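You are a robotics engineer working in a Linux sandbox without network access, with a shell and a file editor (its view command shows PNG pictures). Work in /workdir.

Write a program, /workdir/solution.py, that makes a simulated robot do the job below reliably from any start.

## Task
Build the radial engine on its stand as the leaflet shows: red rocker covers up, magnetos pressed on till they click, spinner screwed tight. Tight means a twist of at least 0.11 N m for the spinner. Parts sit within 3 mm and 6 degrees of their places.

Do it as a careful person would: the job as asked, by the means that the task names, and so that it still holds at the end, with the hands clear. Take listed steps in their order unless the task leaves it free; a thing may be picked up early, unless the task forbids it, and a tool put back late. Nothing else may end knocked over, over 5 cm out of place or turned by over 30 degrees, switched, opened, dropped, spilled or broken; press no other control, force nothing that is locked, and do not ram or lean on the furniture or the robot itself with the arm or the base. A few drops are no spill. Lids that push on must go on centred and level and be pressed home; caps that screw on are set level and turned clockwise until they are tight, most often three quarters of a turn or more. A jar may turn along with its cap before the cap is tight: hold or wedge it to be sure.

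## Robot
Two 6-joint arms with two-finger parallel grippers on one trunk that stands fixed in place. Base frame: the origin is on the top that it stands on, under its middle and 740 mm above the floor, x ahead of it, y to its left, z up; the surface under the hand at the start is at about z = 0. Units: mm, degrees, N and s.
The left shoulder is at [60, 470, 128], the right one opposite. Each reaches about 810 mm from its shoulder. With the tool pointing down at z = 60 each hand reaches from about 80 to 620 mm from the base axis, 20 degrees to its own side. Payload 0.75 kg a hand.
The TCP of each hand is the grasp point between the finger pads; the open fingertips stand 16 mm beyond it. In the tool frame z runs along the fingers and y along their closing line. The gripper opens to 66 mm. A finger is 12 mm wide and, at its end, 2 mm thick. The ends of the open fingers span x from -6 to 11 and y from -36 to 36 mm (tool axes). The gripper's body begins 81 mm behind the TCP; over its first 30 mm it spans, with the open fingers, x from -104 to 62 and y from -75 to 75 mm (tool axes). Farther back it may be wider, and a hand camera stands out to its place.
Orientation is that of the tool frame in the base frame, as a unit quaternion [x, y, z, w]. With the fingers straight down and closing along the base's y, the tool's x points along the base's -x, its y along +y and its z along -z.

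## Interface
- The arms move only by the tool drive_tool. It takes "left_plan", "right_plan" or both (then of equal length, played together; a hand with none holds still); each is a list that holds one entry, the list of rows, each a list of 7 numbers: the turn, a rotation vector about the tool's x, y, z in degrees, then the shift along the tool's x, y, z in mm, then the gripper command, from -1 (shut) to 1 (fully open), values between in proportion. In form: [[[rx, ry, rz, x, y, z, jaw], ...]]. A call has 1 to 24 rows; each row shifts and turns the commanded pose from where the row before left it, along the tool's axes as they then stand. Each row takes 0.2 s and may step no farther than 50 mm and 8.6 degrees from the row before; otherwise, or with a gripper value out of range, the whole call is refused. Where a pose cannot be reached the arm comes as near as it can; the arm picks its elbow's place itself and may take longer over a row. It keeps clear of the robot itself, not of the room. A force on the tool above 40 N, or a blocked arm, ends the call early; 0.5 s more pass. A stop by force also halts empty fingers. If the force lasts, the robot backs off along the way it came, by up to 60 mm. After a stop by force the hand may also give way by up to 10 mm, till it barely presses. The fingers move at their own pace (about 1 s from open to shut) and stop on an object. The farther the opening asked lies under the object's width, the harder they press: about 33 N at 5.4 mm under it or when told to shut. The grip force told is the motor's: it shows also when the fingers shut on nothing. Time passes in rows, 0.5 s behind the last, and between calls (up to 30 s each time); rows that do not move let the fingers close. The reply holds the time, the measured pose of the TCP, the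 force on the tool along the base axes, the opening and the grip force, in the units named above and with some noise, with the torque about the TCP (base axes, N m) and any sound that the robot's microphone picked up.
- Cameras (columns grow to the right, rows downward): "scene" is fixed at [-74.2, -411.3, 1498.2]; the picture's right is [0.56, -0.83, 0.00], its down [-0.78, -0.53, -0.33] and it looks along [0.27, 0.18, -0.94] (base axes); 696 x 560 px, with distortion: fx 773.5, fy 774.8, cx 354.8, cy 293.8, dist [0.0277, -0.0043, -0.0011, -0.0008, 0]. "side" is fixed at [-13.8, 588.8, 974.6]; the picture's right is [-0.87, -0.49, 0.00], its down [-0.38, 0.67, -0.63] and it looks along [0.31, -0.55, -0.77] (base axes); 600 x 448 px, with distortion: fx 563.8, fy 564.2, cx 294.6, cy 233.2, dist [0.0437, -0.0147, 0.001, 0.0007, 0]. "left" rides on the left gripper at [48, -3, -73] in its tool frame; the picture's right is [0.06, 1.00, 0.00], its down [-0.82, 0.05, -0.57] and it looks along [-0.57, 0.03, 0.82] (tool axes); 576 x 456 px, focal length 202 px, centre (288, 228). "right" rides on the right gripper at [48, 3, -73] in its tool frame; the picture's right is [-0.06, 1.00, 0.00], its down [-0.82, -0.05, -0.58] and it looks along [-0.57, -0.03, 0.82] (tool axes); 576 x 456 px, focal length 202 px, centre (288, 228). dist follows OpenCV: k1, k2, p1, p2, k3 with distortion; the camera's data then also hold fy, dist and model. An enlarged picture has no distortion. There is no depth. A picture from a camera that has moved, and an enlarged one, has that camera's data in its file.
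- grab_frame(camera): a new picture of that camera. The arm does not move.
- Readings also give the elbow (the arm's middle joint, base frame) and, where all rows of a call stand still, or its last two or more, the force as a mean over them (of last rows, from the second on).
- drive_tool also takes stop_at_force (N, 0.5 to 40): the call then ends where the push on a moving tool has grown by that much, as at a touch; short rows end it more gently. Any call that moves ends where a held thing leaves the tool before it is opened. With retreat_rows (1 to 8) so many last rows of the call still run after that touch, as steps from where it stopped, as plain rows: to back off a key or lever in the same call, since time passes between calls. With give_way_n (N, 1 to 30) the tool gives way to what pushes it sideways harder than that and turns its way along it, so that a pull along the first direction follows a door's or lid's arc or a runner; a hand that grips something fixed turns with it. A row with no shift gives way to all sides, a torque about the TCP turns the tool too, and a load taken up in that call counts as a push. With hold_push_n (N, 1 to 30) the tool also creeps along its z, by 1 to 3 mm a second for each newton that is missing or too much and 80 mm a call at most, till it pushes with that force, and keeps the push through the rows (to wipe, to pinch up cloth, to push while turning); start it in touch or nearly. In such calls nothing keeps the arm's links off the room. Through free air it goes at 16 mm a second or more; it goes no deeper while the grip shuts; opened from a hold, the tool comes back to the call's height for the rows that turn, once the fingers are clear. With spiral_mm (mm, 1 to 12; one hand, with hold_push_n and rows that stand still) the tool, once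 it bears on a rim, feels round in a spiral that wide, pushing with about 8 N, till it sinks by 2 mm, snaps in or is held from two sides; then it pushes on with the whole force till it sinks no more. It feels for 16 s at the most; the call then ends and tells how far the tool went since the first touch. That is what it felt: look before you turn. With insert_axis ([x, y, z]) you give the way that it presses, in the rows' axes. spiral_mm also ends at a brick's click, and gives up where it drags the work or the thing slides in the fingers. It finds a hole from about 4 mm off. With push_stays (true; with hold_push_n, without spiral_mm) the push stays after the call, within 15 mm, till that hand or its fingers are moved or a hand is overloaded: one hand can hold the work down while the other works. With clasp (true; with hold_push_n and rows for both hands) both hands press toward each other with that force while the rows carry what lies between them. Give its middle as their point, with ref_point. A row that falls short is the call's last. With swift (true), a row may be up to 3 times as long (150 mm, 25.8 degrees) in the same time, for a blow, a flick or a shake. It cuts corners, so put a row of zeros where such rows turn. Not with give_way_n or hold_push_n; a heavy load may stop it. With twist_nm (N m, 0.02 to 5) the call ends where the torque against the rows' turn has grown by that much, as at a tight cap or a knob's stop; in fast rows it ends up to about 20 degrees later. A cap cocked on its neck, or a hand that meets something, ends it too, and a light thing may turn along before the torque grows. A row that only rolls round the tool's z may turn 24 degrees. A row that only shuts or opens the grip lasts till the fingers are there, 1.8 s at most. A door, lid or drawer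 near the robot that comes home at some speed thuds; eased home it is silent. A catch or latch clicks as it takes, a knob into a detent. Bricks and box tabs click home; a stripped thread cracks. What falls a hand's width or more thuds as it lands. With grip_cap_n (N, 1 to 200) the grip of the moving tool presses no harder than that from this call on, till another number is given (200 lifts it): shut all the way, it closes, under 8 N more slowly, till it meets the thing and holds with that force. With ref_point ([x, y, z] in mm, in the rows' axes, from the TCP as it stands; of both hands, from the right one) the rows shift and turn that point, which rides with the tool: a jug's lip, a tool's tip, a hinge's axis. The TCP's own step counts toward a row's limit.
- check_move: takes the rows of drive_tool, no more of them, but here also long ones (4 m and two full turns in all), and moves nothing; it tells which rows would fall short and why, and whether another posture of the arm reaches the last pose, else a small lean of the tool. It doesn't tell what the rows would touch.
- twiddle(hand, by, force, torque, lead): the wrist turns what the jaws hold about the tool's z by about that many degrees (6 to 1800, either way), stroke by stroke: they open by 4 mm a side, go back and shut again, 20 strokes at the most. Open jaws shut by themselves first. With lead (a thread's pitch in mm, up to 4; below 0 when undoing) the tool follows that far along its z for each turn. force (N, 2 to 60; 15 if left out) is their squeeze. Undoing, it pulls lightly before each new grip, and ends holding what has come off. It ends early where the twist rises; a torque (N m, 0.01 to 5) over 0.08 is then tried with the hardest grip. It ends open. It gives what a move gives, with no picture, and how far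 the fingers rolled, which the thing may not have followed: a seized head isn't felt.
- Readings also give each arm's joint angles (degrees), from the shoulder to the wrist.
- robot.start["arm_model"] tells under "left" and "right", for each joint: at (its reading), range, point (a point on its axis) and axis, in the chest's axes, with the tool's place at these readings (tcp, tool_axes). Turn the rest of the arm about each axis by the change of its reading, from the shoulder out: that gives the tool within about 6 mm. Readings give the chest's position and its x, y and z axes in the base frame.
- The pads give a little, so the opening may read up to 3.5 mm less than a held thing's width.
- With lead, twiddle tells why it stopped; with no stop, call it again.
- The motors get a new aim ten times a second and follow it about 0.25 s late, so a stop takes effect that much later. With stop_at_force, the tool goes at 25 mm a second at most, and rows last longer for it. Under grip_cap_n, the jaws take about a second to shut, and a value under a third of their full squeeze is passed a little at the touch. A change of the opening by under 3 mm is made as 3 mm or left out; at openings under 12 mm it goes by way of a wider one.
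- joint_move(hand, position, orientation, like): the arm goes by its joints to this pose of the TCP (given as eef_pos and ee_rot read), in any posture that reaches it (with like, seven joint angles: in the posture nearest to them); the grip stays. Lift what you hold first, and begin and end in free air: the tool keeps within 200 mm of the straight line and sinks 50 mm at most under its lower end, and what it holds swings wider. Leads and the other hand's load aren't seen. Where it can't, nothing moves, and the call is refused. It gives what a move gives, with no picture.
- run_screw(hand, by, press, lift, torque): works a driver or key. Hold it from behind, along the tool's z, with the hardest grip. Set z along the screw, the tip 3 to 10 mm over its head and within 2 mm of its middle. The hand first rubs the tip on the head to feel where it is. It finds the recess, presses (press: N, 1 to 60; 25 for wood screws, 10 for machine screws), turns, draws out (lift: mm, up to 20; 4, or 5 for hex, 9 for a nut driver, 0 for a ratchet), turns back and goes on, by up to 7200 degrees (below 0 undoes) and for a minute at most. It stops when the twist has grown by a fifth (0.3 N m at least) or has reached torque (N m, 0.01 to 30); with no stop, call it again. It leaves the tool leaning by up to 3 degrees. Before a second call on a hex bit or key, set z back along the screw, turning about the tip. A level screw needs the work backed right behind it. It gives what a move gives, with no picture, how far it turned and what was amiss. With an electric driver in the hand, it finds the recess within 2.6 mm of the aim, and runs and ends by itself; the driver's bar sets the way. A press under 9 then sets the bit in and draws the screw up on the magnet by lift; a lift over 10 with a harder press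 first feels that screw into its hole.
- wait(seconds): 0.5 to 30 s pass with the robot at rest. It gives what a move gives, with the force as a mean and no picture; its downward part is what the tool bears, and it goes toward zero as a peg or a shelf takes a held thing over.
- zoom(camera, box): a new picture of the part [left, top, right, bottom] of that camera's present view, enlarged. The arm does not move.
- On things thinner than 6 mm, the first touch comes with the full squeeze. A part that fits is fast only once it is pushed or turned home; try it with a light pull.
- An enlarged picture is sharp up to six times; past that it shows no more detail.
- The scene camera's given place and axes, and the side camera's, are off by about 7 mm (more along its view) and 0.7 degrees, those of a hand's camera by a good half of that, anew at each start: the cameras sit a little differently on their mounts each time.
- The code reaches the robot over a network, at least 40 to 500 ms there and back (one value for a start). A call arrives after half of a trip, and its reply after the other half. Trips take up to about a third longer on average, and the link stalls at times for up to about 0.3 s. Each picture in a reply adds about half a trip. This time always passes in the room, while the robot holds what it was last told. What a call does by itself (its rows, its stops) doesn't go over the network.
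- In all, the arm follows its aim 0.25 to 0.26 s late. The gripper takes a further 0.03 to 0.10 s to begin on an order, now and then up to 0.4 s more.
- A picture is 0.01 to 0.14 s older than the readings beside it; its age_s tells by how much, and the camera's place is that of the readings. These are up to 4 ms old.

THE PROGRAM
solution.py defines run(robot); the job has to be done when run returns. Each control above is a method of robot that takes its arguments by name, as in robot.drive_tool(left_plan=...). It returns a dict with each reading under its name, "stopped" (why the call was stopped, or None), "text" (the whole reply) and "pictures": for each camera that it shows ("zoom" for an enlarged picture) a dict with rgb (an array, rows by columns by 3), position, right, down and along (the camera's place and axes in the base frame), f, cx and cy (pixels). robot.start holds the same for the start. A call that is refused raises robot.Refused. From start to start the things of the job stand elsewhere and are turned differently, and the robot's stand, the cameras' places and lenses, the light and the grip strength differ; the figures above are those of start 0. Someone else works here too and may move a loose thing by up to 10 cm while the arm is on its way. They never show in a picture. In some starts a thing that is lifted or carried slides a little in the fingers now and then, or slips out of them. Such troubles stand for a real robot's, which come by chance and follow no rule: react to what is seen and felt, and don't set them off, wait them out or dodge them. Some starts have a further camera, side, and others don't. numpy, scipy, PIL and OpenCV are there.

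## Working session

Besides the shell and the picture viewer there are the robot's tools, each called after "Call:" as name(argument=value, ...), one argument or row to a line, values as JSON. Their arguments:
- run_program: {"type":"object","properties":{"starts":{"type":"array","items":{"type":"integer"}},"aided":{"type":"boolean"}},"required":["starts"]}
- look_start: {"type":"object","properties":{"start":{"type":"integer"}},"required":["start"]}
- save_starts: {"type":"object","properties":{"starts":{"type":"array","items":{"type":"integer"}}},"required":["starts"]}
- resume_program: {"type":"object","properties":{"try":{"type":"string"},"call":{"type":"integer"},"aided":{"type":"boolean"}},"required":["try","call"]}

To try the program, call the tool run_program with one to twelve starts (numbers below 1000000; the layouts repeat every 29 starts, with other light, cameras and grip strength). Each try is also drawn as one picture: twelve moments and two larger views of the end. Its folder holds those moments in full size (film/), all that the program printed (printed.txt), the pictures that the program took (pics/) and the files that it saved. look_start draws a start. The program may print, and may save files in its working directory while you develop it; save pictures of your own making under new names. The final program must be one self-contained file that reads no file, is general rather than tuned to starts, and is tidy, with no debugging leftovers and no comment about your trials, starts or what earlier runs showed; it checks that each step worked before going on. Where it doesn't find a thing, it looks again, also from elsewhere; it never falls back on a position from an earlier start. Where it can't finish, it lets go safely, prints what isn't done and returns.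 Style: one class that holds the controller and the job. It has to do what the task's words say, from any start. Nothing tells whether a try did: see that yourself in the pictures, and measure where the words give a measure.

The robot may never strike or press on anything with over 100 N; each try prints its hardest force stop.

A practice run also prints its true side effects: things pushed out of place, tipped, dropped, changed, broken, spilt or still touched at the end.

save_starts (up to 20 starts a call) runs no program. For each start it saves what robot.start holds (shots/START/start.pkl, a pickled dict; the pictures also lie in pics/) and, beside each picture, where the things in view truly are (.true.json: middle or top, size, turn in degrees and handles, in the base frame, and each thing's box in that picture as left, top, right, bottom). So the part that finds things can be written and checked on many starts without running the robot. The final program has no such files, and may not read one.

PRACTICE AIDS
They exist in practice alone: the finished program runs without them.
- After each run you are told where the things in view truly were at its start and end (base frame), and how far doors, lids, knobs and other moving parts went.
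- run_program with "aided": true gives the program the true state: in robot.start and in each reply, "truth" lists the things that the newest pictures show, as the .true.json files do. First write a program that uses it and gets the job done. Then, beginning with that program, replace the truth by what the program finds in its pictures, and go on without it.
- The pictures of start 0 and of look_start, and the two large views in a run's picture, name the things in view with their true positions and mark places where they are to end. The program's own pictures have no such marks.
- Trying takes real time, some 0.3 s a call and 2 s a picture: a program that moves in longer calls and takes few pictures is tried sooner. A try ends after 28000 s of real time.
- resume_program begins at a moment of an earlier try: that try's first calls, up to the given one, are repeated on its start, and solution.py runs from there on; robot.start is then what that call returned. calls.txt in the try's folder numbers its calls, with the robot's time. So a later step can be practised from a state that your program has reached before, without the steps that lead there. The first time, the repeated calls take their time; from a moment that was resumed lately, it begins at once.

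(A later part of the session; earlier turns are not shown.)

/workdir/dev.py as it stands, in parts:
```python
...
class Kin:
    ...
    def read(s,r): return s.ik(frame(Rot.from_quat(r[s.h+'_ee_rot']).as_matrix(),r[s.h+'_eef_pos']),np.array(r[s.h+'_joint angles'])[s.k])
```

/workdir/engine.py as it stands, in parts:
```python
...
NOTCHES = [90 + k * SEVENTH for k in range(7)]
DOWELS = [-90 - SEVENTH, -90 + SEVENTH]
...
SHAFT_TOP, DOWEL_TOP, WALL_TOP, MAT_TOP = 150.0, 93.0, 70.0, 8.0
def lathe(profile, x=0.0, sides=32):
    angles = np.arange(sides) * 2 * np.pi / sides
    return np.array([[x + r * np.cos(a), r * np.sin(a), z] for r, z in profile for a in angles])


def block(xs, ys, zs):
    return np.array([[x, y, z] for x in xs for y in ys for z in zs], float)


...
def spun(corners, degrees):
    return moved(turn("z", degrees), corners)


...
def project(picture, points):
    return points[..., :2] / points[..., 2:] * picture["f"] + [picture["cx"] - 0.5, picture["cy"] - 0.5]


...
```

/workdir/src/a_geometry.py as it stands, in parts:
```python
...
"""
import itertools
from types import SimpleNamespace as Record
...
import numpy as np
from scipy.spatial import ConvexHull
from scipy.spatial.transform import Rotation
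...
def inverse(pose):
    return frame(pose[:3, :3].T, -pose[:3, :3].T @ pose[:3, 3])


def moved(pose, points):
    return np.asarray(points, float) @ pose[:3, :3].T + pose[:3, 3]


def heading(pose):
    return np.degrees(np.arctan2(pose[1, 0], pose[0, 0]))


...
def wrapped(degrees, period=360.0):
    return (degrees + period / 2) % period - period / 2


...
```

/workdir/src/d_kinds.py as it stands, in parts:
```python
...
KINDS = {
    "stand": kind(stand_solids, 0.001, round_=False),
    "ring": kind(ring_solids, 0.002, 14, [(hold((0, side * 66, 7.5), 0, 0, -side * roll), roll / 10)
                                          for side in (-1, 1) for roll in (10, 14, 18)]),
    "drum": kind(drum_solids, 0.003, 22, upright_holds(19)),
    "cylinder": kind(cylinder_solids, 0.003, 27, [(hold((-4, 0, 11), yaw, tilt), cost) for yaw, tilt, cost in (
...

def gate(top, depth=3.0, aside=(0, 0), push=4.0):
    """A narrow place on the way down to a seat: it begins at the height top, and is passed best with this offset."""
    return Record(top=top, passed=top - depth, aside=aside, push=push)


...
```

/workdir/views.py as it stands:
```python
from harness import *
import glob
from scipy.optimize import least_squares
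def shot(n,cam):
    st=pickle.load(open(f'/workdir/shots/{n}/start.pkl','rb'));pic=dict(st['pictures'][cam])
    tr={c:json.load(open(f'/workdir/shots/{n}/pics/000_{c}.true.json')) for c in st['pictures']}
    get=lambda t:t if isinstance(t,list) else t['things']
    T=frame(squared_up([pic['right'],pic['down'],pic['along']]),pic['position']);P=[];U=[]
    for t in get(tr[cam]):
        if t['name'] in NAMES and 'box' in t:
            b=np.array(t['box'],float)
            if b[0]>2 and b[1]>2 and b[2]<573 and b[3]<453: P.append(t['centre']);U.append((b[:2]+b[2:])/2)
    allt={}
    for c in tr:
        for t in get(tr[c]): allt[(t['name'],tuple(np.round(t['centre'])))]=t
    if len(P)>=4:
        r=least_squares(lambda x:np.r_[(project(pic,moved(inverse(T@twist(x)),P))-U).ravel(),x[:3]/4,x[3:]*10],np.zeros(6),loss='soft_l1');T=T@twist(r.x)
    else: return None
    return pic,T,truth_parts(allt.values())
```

View /workdir/v/a.png

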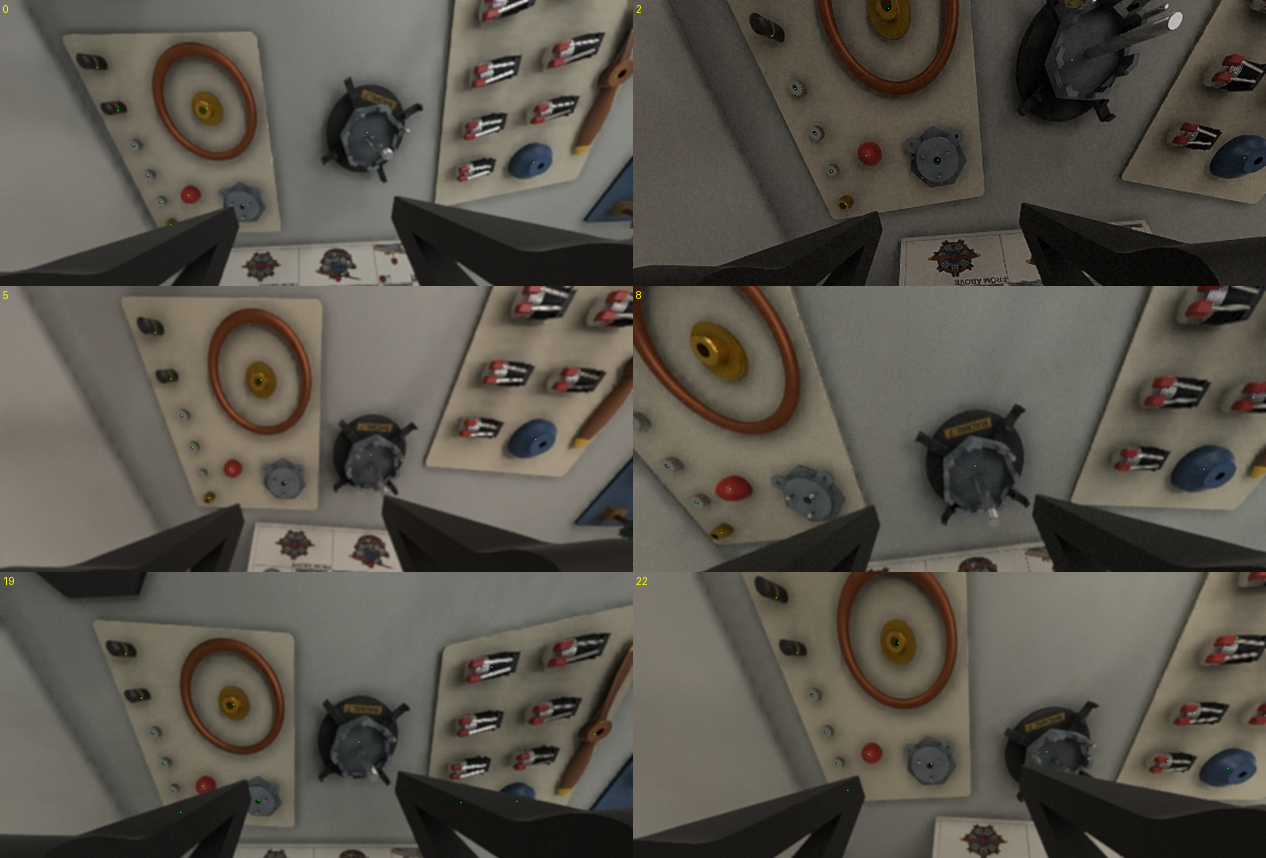

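```bash
cd /workdir && cat > src/cc_finder.py <<'EOF'


# ---------------------------------------------------------------- finding parts by their colours

CELL = 2.0
GRID = np.stack(np.meshgrid(np.arange(20, 600, CELL), np.arange(-680, 320, CELL), indexing="ij"), -1)
CLEAR_ROWS = 190


def circle(radii, z, x=0.0, y=0.0, sides=8):
    return lathe([(r, z) for r in radii], x, sides) + [0, y, 0]


def top_view(pictures, camera, height):
    """The pictures of one camera laid on a level plane: log brightness, redness and blueness; NaN where unseen."""
    local = moved(inverse(camera), np.dstack([GRID, np.full(GRID.shape[:2], height)]))
    view = np.full(local.shape, np.nan, np.float32)
    for picture in pictures:
        pixels = project(picture, np.dstack([local[..., :2], local[..., 2].clip(1)])).astype(np.float32)
        seen = ((pixels >= -0.5) & (pixels <= np.array(picture["rgb"].shape[1::-1]) - 0.5)).all(2)
        smooth = cv2.GaussianBlur(picture["rgb"].astype(np.float32), (0, 0), picture["f"] / 400)
        view[seen] = np.log(cv2.remap(smooth, pixels, None, cv2.INTER_LINEAR, borderMode=cv2.BORDER_REPLICATE) + 8)[seen]
    return view @ np.float32([[1 / 3, 1, 0], [1 / 3, -1, -1], [1 / 3, 0, 1]])


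def ground_colour(view):
    """The colour of the table or the mat round each cell."""
    coarse = view[::6, ::6]
    coarse = np.where(np.isnan(coarse), np.nanmedian(coarse, axis=(0, 1)), coarse)
    return cv2.resize(median_filter(coarse, (19, 19, 1)), view.shape[1::-1])
EOF
sed -i 's/^from scipy.spatial import ConvexHull/from scipy.ndimage import median_filter\nfrom scipy.spatial import ConvexHull/' src/a_geometry.py
mv src/cc_finder.py src/c_w_finder.py; cat mk.sh; ./mk.sh; cat > cs.py <<'EOF'
from views import *
G=dict(stand=[('base',circle([54],16,sides=12)[[0,2,3,4,6]]),('case',circle([15,28],46)),('plate',block([-14,0,14],[-50],[16]))],
 ring=[('copper',circle([66],20,sides=16))],drum=[('gold',circle([15,18],16))],sun=[('gold',circle([7],24))],cover=[('grey',circle([12,24,33],24)-[0,0,8])],
 planet=[('silver',circle([4],9))],magneto=[('black',circle([3],20))],nose=[('blue',circle([12,20],20))],spinner=[('red',circle([4,8],20))],
 cylinder=[('red',block([19,26],[-7.5,7.5],[30])),('barrel',block([-12,-6,0],[-9,0,9],[24])),('head',block([10,14],[-10,0,10],[25]))],
 propeller=[('wood',block([-80,-60,-40,-25,25,40,60,80],[0],[11])),('tip',block([-104,104],[0],[9]))])
G['ring'][0][1][:,2]=12;G['drum'][0][1][:,2]=9;G['sun'][0][1][:,2]=15
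S={}
for n in range(29):
  for cam in('right','left'):
    r=shot(n,cam)
    if r is None: continue
    pic,T,parts=r;pic['rgb']=pic['rgb'][:CLEAR_ROWS];bg=ground_colour(top_view([pic],T,8));V={}
    for k,P in parts:
        for name,pts in G[k]+[('ground',circle([dict(stand=95,ring=84,cover=55,cylinder=42,nose=42,propeller=130,drum=34).get(k,24)],0))]:
            W=moved(P,pts);z=round(W[0,2]/4)*4
            if z not in V: V[z]=top_view([pic],T,z)-bg
            ij=np.round((W[:,:2]-GRID[0,0])/CELL).astype(int).clip(0,np.array(GRID.shape[:2])-1);c=V[z][ij[:,0],ij[:,1]]
            if not np.isnan(c).any(): S.setdefault((k,name),[]).append(c)
for key,v in S.items():
    v=np.array(v);m=np.median(v,1);print(key,len(v),'median',np.median(m,0),'between',1.48*np.median(np.abs(m-np.median(m,0)),0),'range',np.percentile(m,3,0),np.percentile(m,97,0),'within',np.median(v.std(1),0))
EOF
python3 cs.py
```

```text
#!/bin/bash
cd /workdir; cat src/[a-z]_*.py > engine.py
('stand', 'base') 28 median [-1.09 -0.01  0.04] between [0.14 0.02 0.01] range [-1.34 -0.05  0.02] [-0.57  0.01  0.08] within [0.35 0.03 0.03]
('stand', 'case') 30 median [-0.57 -0.05  0.07] between [0.07 0.01 0.01] range [-0.67 -0.06  0.06] [-0.44 -0.04  0.08] within [0.21 0.01 0.02]
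('stand', 'plate') 48 median [-0.61  0.12 -0.27] between [0.18 0.04 0.13] range [-1.13 -0.03 -0.51] [-0.27  0.17  0.03] within [0.1  0.01 0.04]
('stand', 'ground') 15 median [ 0.04 -0.01  0.01] between [0.05 0.01 0.01] range [-0.09 -0.02  0.  ] [ 0.1  -0.    0.02] within [0.3  0.01 0.02]
('ring', 'copper') 14 median [-0.66  0.5  -0.35] between [0.03 0.01 0.02] range [-0.75  0.49 -0.37] [-0.61  0.51 -0.32] within [0.14 0.02 0.04]
('ring', 'ground') 11 median [-0.05  0.01 -0.01] between [0.03 0.01 0.  ] range [-0.14  0.   -0.02] [ 0.05  0.02 -0.  ] within [0.12 0.01 0.03]
('magneto', 'black') 46 median [-1.02  0.02 -0.07] between [0.15 0.02 0.05] range [-1.25 -0.01 -0.12] [-0.41  0.06  0.04] within [0.21 0.03 0.07]
('magneto', 'ground') 40 median [ 0.02  0.02 -0.05] between [0.05 0.01 0.04] range [-0.07  0.   -0.09] [ 0.09  0.03 -0.01] within [0.33 0.01 0.03]
('spinner', 'red') 18 median [-0.64  0.88  0.01] between [0.03 0.03 0.01] range [-0.7   0.81 -0.04] [-0.54  0.92  0.03] within [0.14 0.15 0.04]
('spinner', 'ground') 17 median [-0.07  0.02 -0.01] between [0.05 0.01 0.01] range [-0.14  0.01 -0.05] [-0.03  0.04 -0.  ] within [0.16 0.12 0.02]
('drum', 'gold') 25 median [-0.69  0.22 -0.96] between [0.08 0.01 0.04] range [-0.77  0.21 -1.02] [-0.55  0.26 -0.89] within [0.11 0.02 0.09]
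('drum', 'ground') 25 median [ 0.04  0.   -0.01] between [0.03 0.   0.  ] range [ 0.01 -0.   -0.02] [ 0.09  0.01 -0.  ] within [0.05 0.01 0.01]
('cylinder', 'red') 209 median [-0.43  0.71  0.01] between [0.22 0.36 0.05] range [-0.66  0.08 -0.09] [0.04 1.02 0.07] within [0.08 0.16 0.02]
('cylinder', 'barrel') 204 median [-1.17 -0.02  0.06] between [0.25 0.02 0.04] range [-1.5  -0.06 -0.03] [-0.39  0.03  0.13] within [0.42 0.03 0.06]
('cylinder', 'head') 208 median [-0.1   0.    0.04] between [0.15 0.03 0.04] range [-0.55 -0.03 -0.04] [0.17 0.22 0.1 ] within [0.25 0.05 0.03]
('cylinder', 'ground') 155 median [ 0.04  0.02 -0.04] between [0.05 0.01 0.04] range [-0.06  0.   -0.08] [ 0.12  0.04 -0.01] within [0.14 0.02 0.03]
('planet', 'silver') 74 median [-0.16 -0.01  0.04] between [0.15 0.01 0.05] range [-0.37 -0.03 -0.01] [0.04 0.01 0.09] within [0.21 0.01 0.02]
('planet', 'ground') 68 median [ 0.08  0.01 -0.03] between [0.03 0.01 0.03] range [-0.02  0.   -0.08] [ 0.12  0.03 -0.01] within [0.04 0.01 0.02]
('nose', 'blue') 12 median [-0.45 -0.26  0.34] between [0.08 0.02 0.03] range [-0.58 -0.29  0.31] [-0.35 -0.24  0.37] within [0.17 0.05 0.05]
('nose', 'ground') 10 median [ 0.08  0.02 -0.03] between [0.04 0.01 0.02] range [ 0.03  0.   -0.06] [ 0.16  0.03 -0.01] within [0.11 0.02 0.04]
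('cover', 'grey') 7 median [-0.28 -0.07  0.12] between [0.01 0.01 0.01] range [-0.31 -0.08  0.08] [-0.27 -0.06  0.13] within [0.18 0.02 0.04]
('cover', 'ground') 5 median [ 0.09  0.02 -0.05] between [0.01 0.   0.01] range [ 0.08  0.01 -0.07] [ 0.11  0.02 -0.04] within [0.07 0.01 0.03]
('sun', 'gold') 4 median [-0.71  0.27 -0.75] between [0.05 0.01 0.03] range [-0.77  0.24 -0.81] [-0.67  0.28 -0.72] within [0.36 0.1  0.23]
('propeller', 'wood') 7 median [-0.62  0.36 -0.23] between [0.11 0.02 0.03] range [-0.7   0.32 -0.28] [-0.5   0.39 -0.21] within [0.12 0.03 0.04]
('sun', 'ground') 2 median [ 0.06  0.03 -0.08] between [0.01 0.01 0.01] range [ 0.06  0.02 -0.08] [ 0.07  0.03 -0.07] within [0.2  0.02 0.04]
```

```bash
cd /workdir && cat > src/c_w_finder.py <<'EOF'


# ---------------------------------------------------------------- finding parts by their colours
# Colours are the logarithms of brightness, redness and blueness, less those of the table or mat around.

CELL = 2.0
GRID = np.stack(np.meshgrid(np.arange(0, 600, CELL), np.arange(-720, 380, CELL), indexing="ij"), -1)
CLEAR_ROWS = 190
COLOURS = {
    "ground": ((0.03, 0, 0), (0.11, 0.04, 0.07)),
    "silver": ((-0.25, -0.01, 0.04), (0.15, 0.03, 0.06)),
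    "grey": ((-0.42, -0.06, 0.1), (0.2, 0.03, 0.06)),
    "black": ((-1.2, 0, 0), (0.33, 0.07, 0.1)),
    "red": ((-0.55, 0.8, 0), (0.35, 0.27, 0.1)),
    "blue": ((-0.45, -0.26, 0.34), (0.25, 0.07, 0.09)),
    "brown": ((-0.64, 0.43, -0.29), (0.25, 0.11, 0.09)),
    "gold": ((-0.65, 0.2, -0.7), (0.35, 0.1, 0.3)),
}


def circles(radii, z, sides=8):
    return lathe([(r, z) for r in radii], 0, sides)


def top_view(pictures, camera, height):
    """The colours that the pictures of one camera show on a level plane; NaN where they show nothing."""
    local = moved(inverse(camera), np.dstack([GRID, np.full(GRID.shape[:2], height)]))
    view = np.full(local.shape, np.nan, np.float32)
    for picture in pictures:
        pixels = project(picture, np.dstack([local[..., :2], local[..., 2].clip(1)])).astype(np.float32)
        seen = ((pixels >= -0.5) & (pixels <= np.array(picture["rgb"].shape[1::-1]) - 0.5)).all(2)
        smooth = cv2.GaussianBlur(picture["rgb"].astype(np.float32), (0, 0), picture["f"] / 400)
        view[seen] = np.log(cv2.remap(smooth, pixels, None, cv2.INTER_LINEAR, borderMode=cv2.BORDER_REPLICATE) + 8)[seen]
    return view @ np.float32([[1 / 3, 1, 0], [1 / 3, -1, -1], [1 / 3, 0, 1]])


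def colour_maps(pictures, camera):
    """Gives a function that tells, for a height over the mats, how well each cell matches each colour."""
    coarse = top_view(pictures, camera, MAT_TOP)[::6, ::6]
    coarse = np.where(np.isnan(coarse), np.nanmedian(coarse, axis=(0, 1)), coarse)
    ground = cv2.resize(median_filter(coarse, (19, 19, 1)), GRID.shape[1::-1])

    @functools.cache
    def at_height(height):
        view = top_view(pictures, camera, MAT_TOP + height) - ground
        likes = {name: np.exp(-0.5 * (((view - np.float32(mean)) / np.float32(width)) ** 2).sum(2))
                 for name, (mean, width) in COLOURS.items()}
        return {name: np.nan_to_num(like / (sum(likes.values()) + 0.01)) for name, like in likes.items()}

    return at_height


def mark_scores(maps, marks, headings):
    """For each cell, how well a part's marks show there at the best of these headings, and that heading.
    A mark is some points at one height with the colours that they have or, after a "not", do not have."""
    def shown(share, points):
        cells = np.round(points[:, :2] / CELL).astype(int) + pad
        return sum(share[i:i + GRID.shape[0], j:j + GRID.shape[1]] for i, j in cells) / len(cells)

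    pad, shares = 60, []
    for words, points in marks:
        share = sum(maps(points[0, 2])[word] for word in words.split() if word != "not")
        shares.append(np.pad(1 - share if words.startswith("not") else share, pad))
    scores = np.array([np.prod([shown(share, spun(points, angle)) for share, (_, points) in zip(shares, marks)], axis=0)
                       for angle in headings])
    return scores.max(0), np.array(headings)[scores.argmax(0)]


def peaks(scores, count, apart):
    """The cells of the highest scores that lie so many mm apart."""
    scores, found = cv2.GaussianBlur(scores, (0, 0), 0.8), []
    for _ in range(count):
        found.append(np.unravel_index(scores.argmax(), scores.shape))
        scores[np.linalg.norm(GRID - GRID[found[-1]], axis=2) < apart] = 0
    return found
EOF
sed -i 's/^import itertools/import functools/' src/a_geometry.py
cat > src/d_a_marks.py <<'EOF'
EOF
rm src/d_a_marks.py
python3 - <<'EOF'
p='/workdir/src/d_kinds.py';s=open(p).read()
s=s.replace('''def gate(''','''MARKS = {
    "stand": [("black", circles([54], 8, 16)), ("grey black", circles([12, 26], 40)), ("not black", circles([96], 0, 12)),
              ("gold brown", block([-16, -8, 0, 8, 16], [-50], [8]))],
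    "ring": [("brown", circles([66], 12, 24)), ("not brown", circles([52, 80], 12, 12))],
    "drum": [("gold", circles([14, 18], 8)), ("not gold", circles([32], 8))],
    "cylinder": [("red", block([18, 22, 26], [-7.5, 7.5], [28])), ("black", block([-22, -16, -10, -4], [-9, 9], [20])),
                 ("not red black", block([-20, 0, 20], [-24, 24], [12])), ("not red", block([-20, -10, 0, 40], [-7.5, 7.5], [28]))],
    "cover": [("grey", circles([12, 24, 32], 12)), ("not grey black", circles([56], 8, 12)),
              ("grey silver", np.vstack([spun(block([41, 45], [-4, 4], [8]), a) for a in DOWELS])),
              ("not grey", np.vstack([spun(block([44], [-4, 4], [8]), a) for a in NOTCHES]))],
    "magneto": [("black", circles([2, 5], 16)), ("ground", circles([26], 12))],
    "planet": [("silver grey", circles([2, 5], 8)), ("ground", circles([17, 22], 8))],
    "sun": [("gold", circles([4, 7], 12)), ("not gold", circles([20], 12)), ("ground", circles([24], 12))],
    "nose": [("blue", circles([12, 20], 16)), ("not blue", circles([42], 12))],
    "propeller": [("brown", block(range(-84, 85, 8), [0], [12])), ("not brown", block(range(-80, 81, 20), [-24, 24], [12])),
                  ("not brown", block([-110, -104, 104, 110], [0], [8]))],
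    "spinner": [("red", circles([3, 7, 10], 16)), ("not red black", circles([27], 12))],
}


def gate(''')
open(p,'w').write(s)
EOF
./mk.sh; cat > ft.py <<'EOF'
from views import *
R={k:dict(true=[],false=[],err=[],ang=[]) for k in MARKS};t0=time.time()
for n in eval(sys.argv[1]):
  for cam in('right','left'):
    r=shot(n,cam)
    if r is None: continue
    pic,T,parts=r;pic['rgb']=pic['rgb'][:CLEAR_ROWS];maps=colour_maps([pic],T)
    for k,marks in MARKS.items():
        sc,hd=mark_scores(maps,marks,[0] if KINDS[k].round else range(0,180,4) if k=='propeller' else range(0,360,10));sc[GRID[...,0]>520]=0
        if k!='stand':
            st=[P for kk,P in parts if kk=='stand'][0];sc[np.linalg.norm(GRID-st[:2,3],axis=2)<85]=0
        for kk,P in parts:
            if kk!=k: continue
            u=project(pic,moved(inverse(T)@P,np.vstack([p for w,p in marks if not w.startswith('not')])))
            d=np.linalg.norm(GRID-P[:2,3],axis=2)
            if (u>0).all() and (u<[576,CLEAR_ROWS]).all():
                c=peaks(sc*(d<20),1,10)[0];R[k]['true'].append((round(float(sc[c]),2),n));R[k]['err'].append(d[c]);R[k]['ang'].append(abs(wrapped(hd[c]-heading(P),180 if k=='propeller' else 360)))
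            sc[d<(60 if k in('propeller','stand') else 24)]=0
        c=peaks(sc,1,10)[0];R[k]['false'].append((round(float(sc[c]),2),n,cam[0],GRID[c].astype(int).tolist()))
for k,r in R.items():
    print(k,len(r['true']),'low',sorted(r['true'])[:4],'med',np.median([t[0] for t in r['true']]),'err',np.percentile(r['err'],[50,100]),'ang',None if KINDS[k].round else np.percentile(r['ang'],[50,90,100]),'\n    false',sorted(r['false'])[::-1][:3])
print(time.time()-t0)
EOF
python3 ft.py "range(29)"
```

```text
stand 26 low [(0.48, 19), (0.49, 26), (0.53, 23), (0.53, 28)] med 0.61 err [ 7.67 16.4 ] ang [ 6. 15. 19.] 
    false [(0.34, 23, 'r', [160, -456]), (0.25, 20, 'r', [152, -456]), (0.14, 27, 'l', [422, -244])]
ring 14 low [(0.95, 3), (0.96, 1), (0.96, 6), (0.96, 10)] med 0.96 err [1. 5.] ang None 
    false [(0.26, 6, 'l', [280, -440]), (0.22, 23, 'r', [354, 132]), (0.22, 18, 'l', [392, 210])]
drum 25 low [(0.97, 8), (0.97, 12), (0.97, 13), (0.97, 27)] med 0.98 err [2.  5.1] ang None 
    false [(0.62, 28, 'l', [250, 330]), (0.62, 24, 'l', [248, 328]), (0.62, 2, 'l', [252, 270])]
cylinder 198 low [(0.11, 3), (0.12, 3), (0.15, 16), (0.46, 0)] med 0.77 err [ 3.55 17.41] ang [  4.  11. 138.] 
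    false [(0.85, 16, 'r', [326, 6]), (0.68, 3, 'r', [380, 92]), (0.46, 13, 'r', [324, 52])]
cover 8 low [(0.23, 4), (0.68, 21), (0.7, 26), (0.72, 16)] med 0.74 err [ 4.35 16.97] ang [ 3.5 30.8 91. ] 
    false [(0.54, 13, 'r', [384, -360]), (0.53, 25, 'r', [372, -386]), (0.53, 1, 'r', [386, -426])]
magneto 37 low [(0.62, 9), (0.65, 19), (0.66, 1), (0.69, 0)] med 0.76 err [10.98 15.08] ang None 
    false [(0.81, 19, 'l', [374, 40]), (0.79, 23, 'l', [404, 44]), (0.77, 25, 'l', [368, 50])]
planet 67 low [(0.28, 26), (0.39, 24), (0.4, 4), (0.42, 6)] med 0.57 err [ 5.  11.7] ang None 
    false [(0.68, 3, 'l', [300, -46]), (0.67, 16, 'r', [430, 108]), (0.64, 28, 'r', [374, -62])]
sun 2 low [(0.76, 17), (0.85, 28)] med 0.8049999999999999 err [1.62 2.24] ang None 
    false [(0.62, 4, 'l', [196, 158]), (0.59, 20, 'l', [218, 164]), (0.59, 9, 'r', [446, 160])]
nose 15 low [(0.97, 2), (0.97, 5), (0.97, 15), (0.98, 0)] med 0.98 err [3.61 8.94] ang None 
    false [(0.96, 7, 'r', [346, 288]), (0.95, 0, 'r', [444, 276]), (0.92, 10, 'r', [378, 276])]
propeller 5 low [(0.78, 20), (0.82, 23), (0.84, 20), (0.85, 18)] med 0.84 err [4.   8.14] ang [0.  3.6 4. ] 
    false [(0.61, 22, 'l', [262, 112]), (0.6, 15, 'l', [264, 126]), (0.57, 24, 'l', [316, 200])]
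spinner 18 low [(0.97, 0), (0.97, 1), (0.97, 4), (0.97, 25)] med 0.98 err [5.34 7.29] ang None 
    false [(0.81, 1, 'r', [402, -82]), (0.78, 28, 'l', [310, 318]), (0.78, 15, 'l', [302, 256])]
47.78612208366394
```

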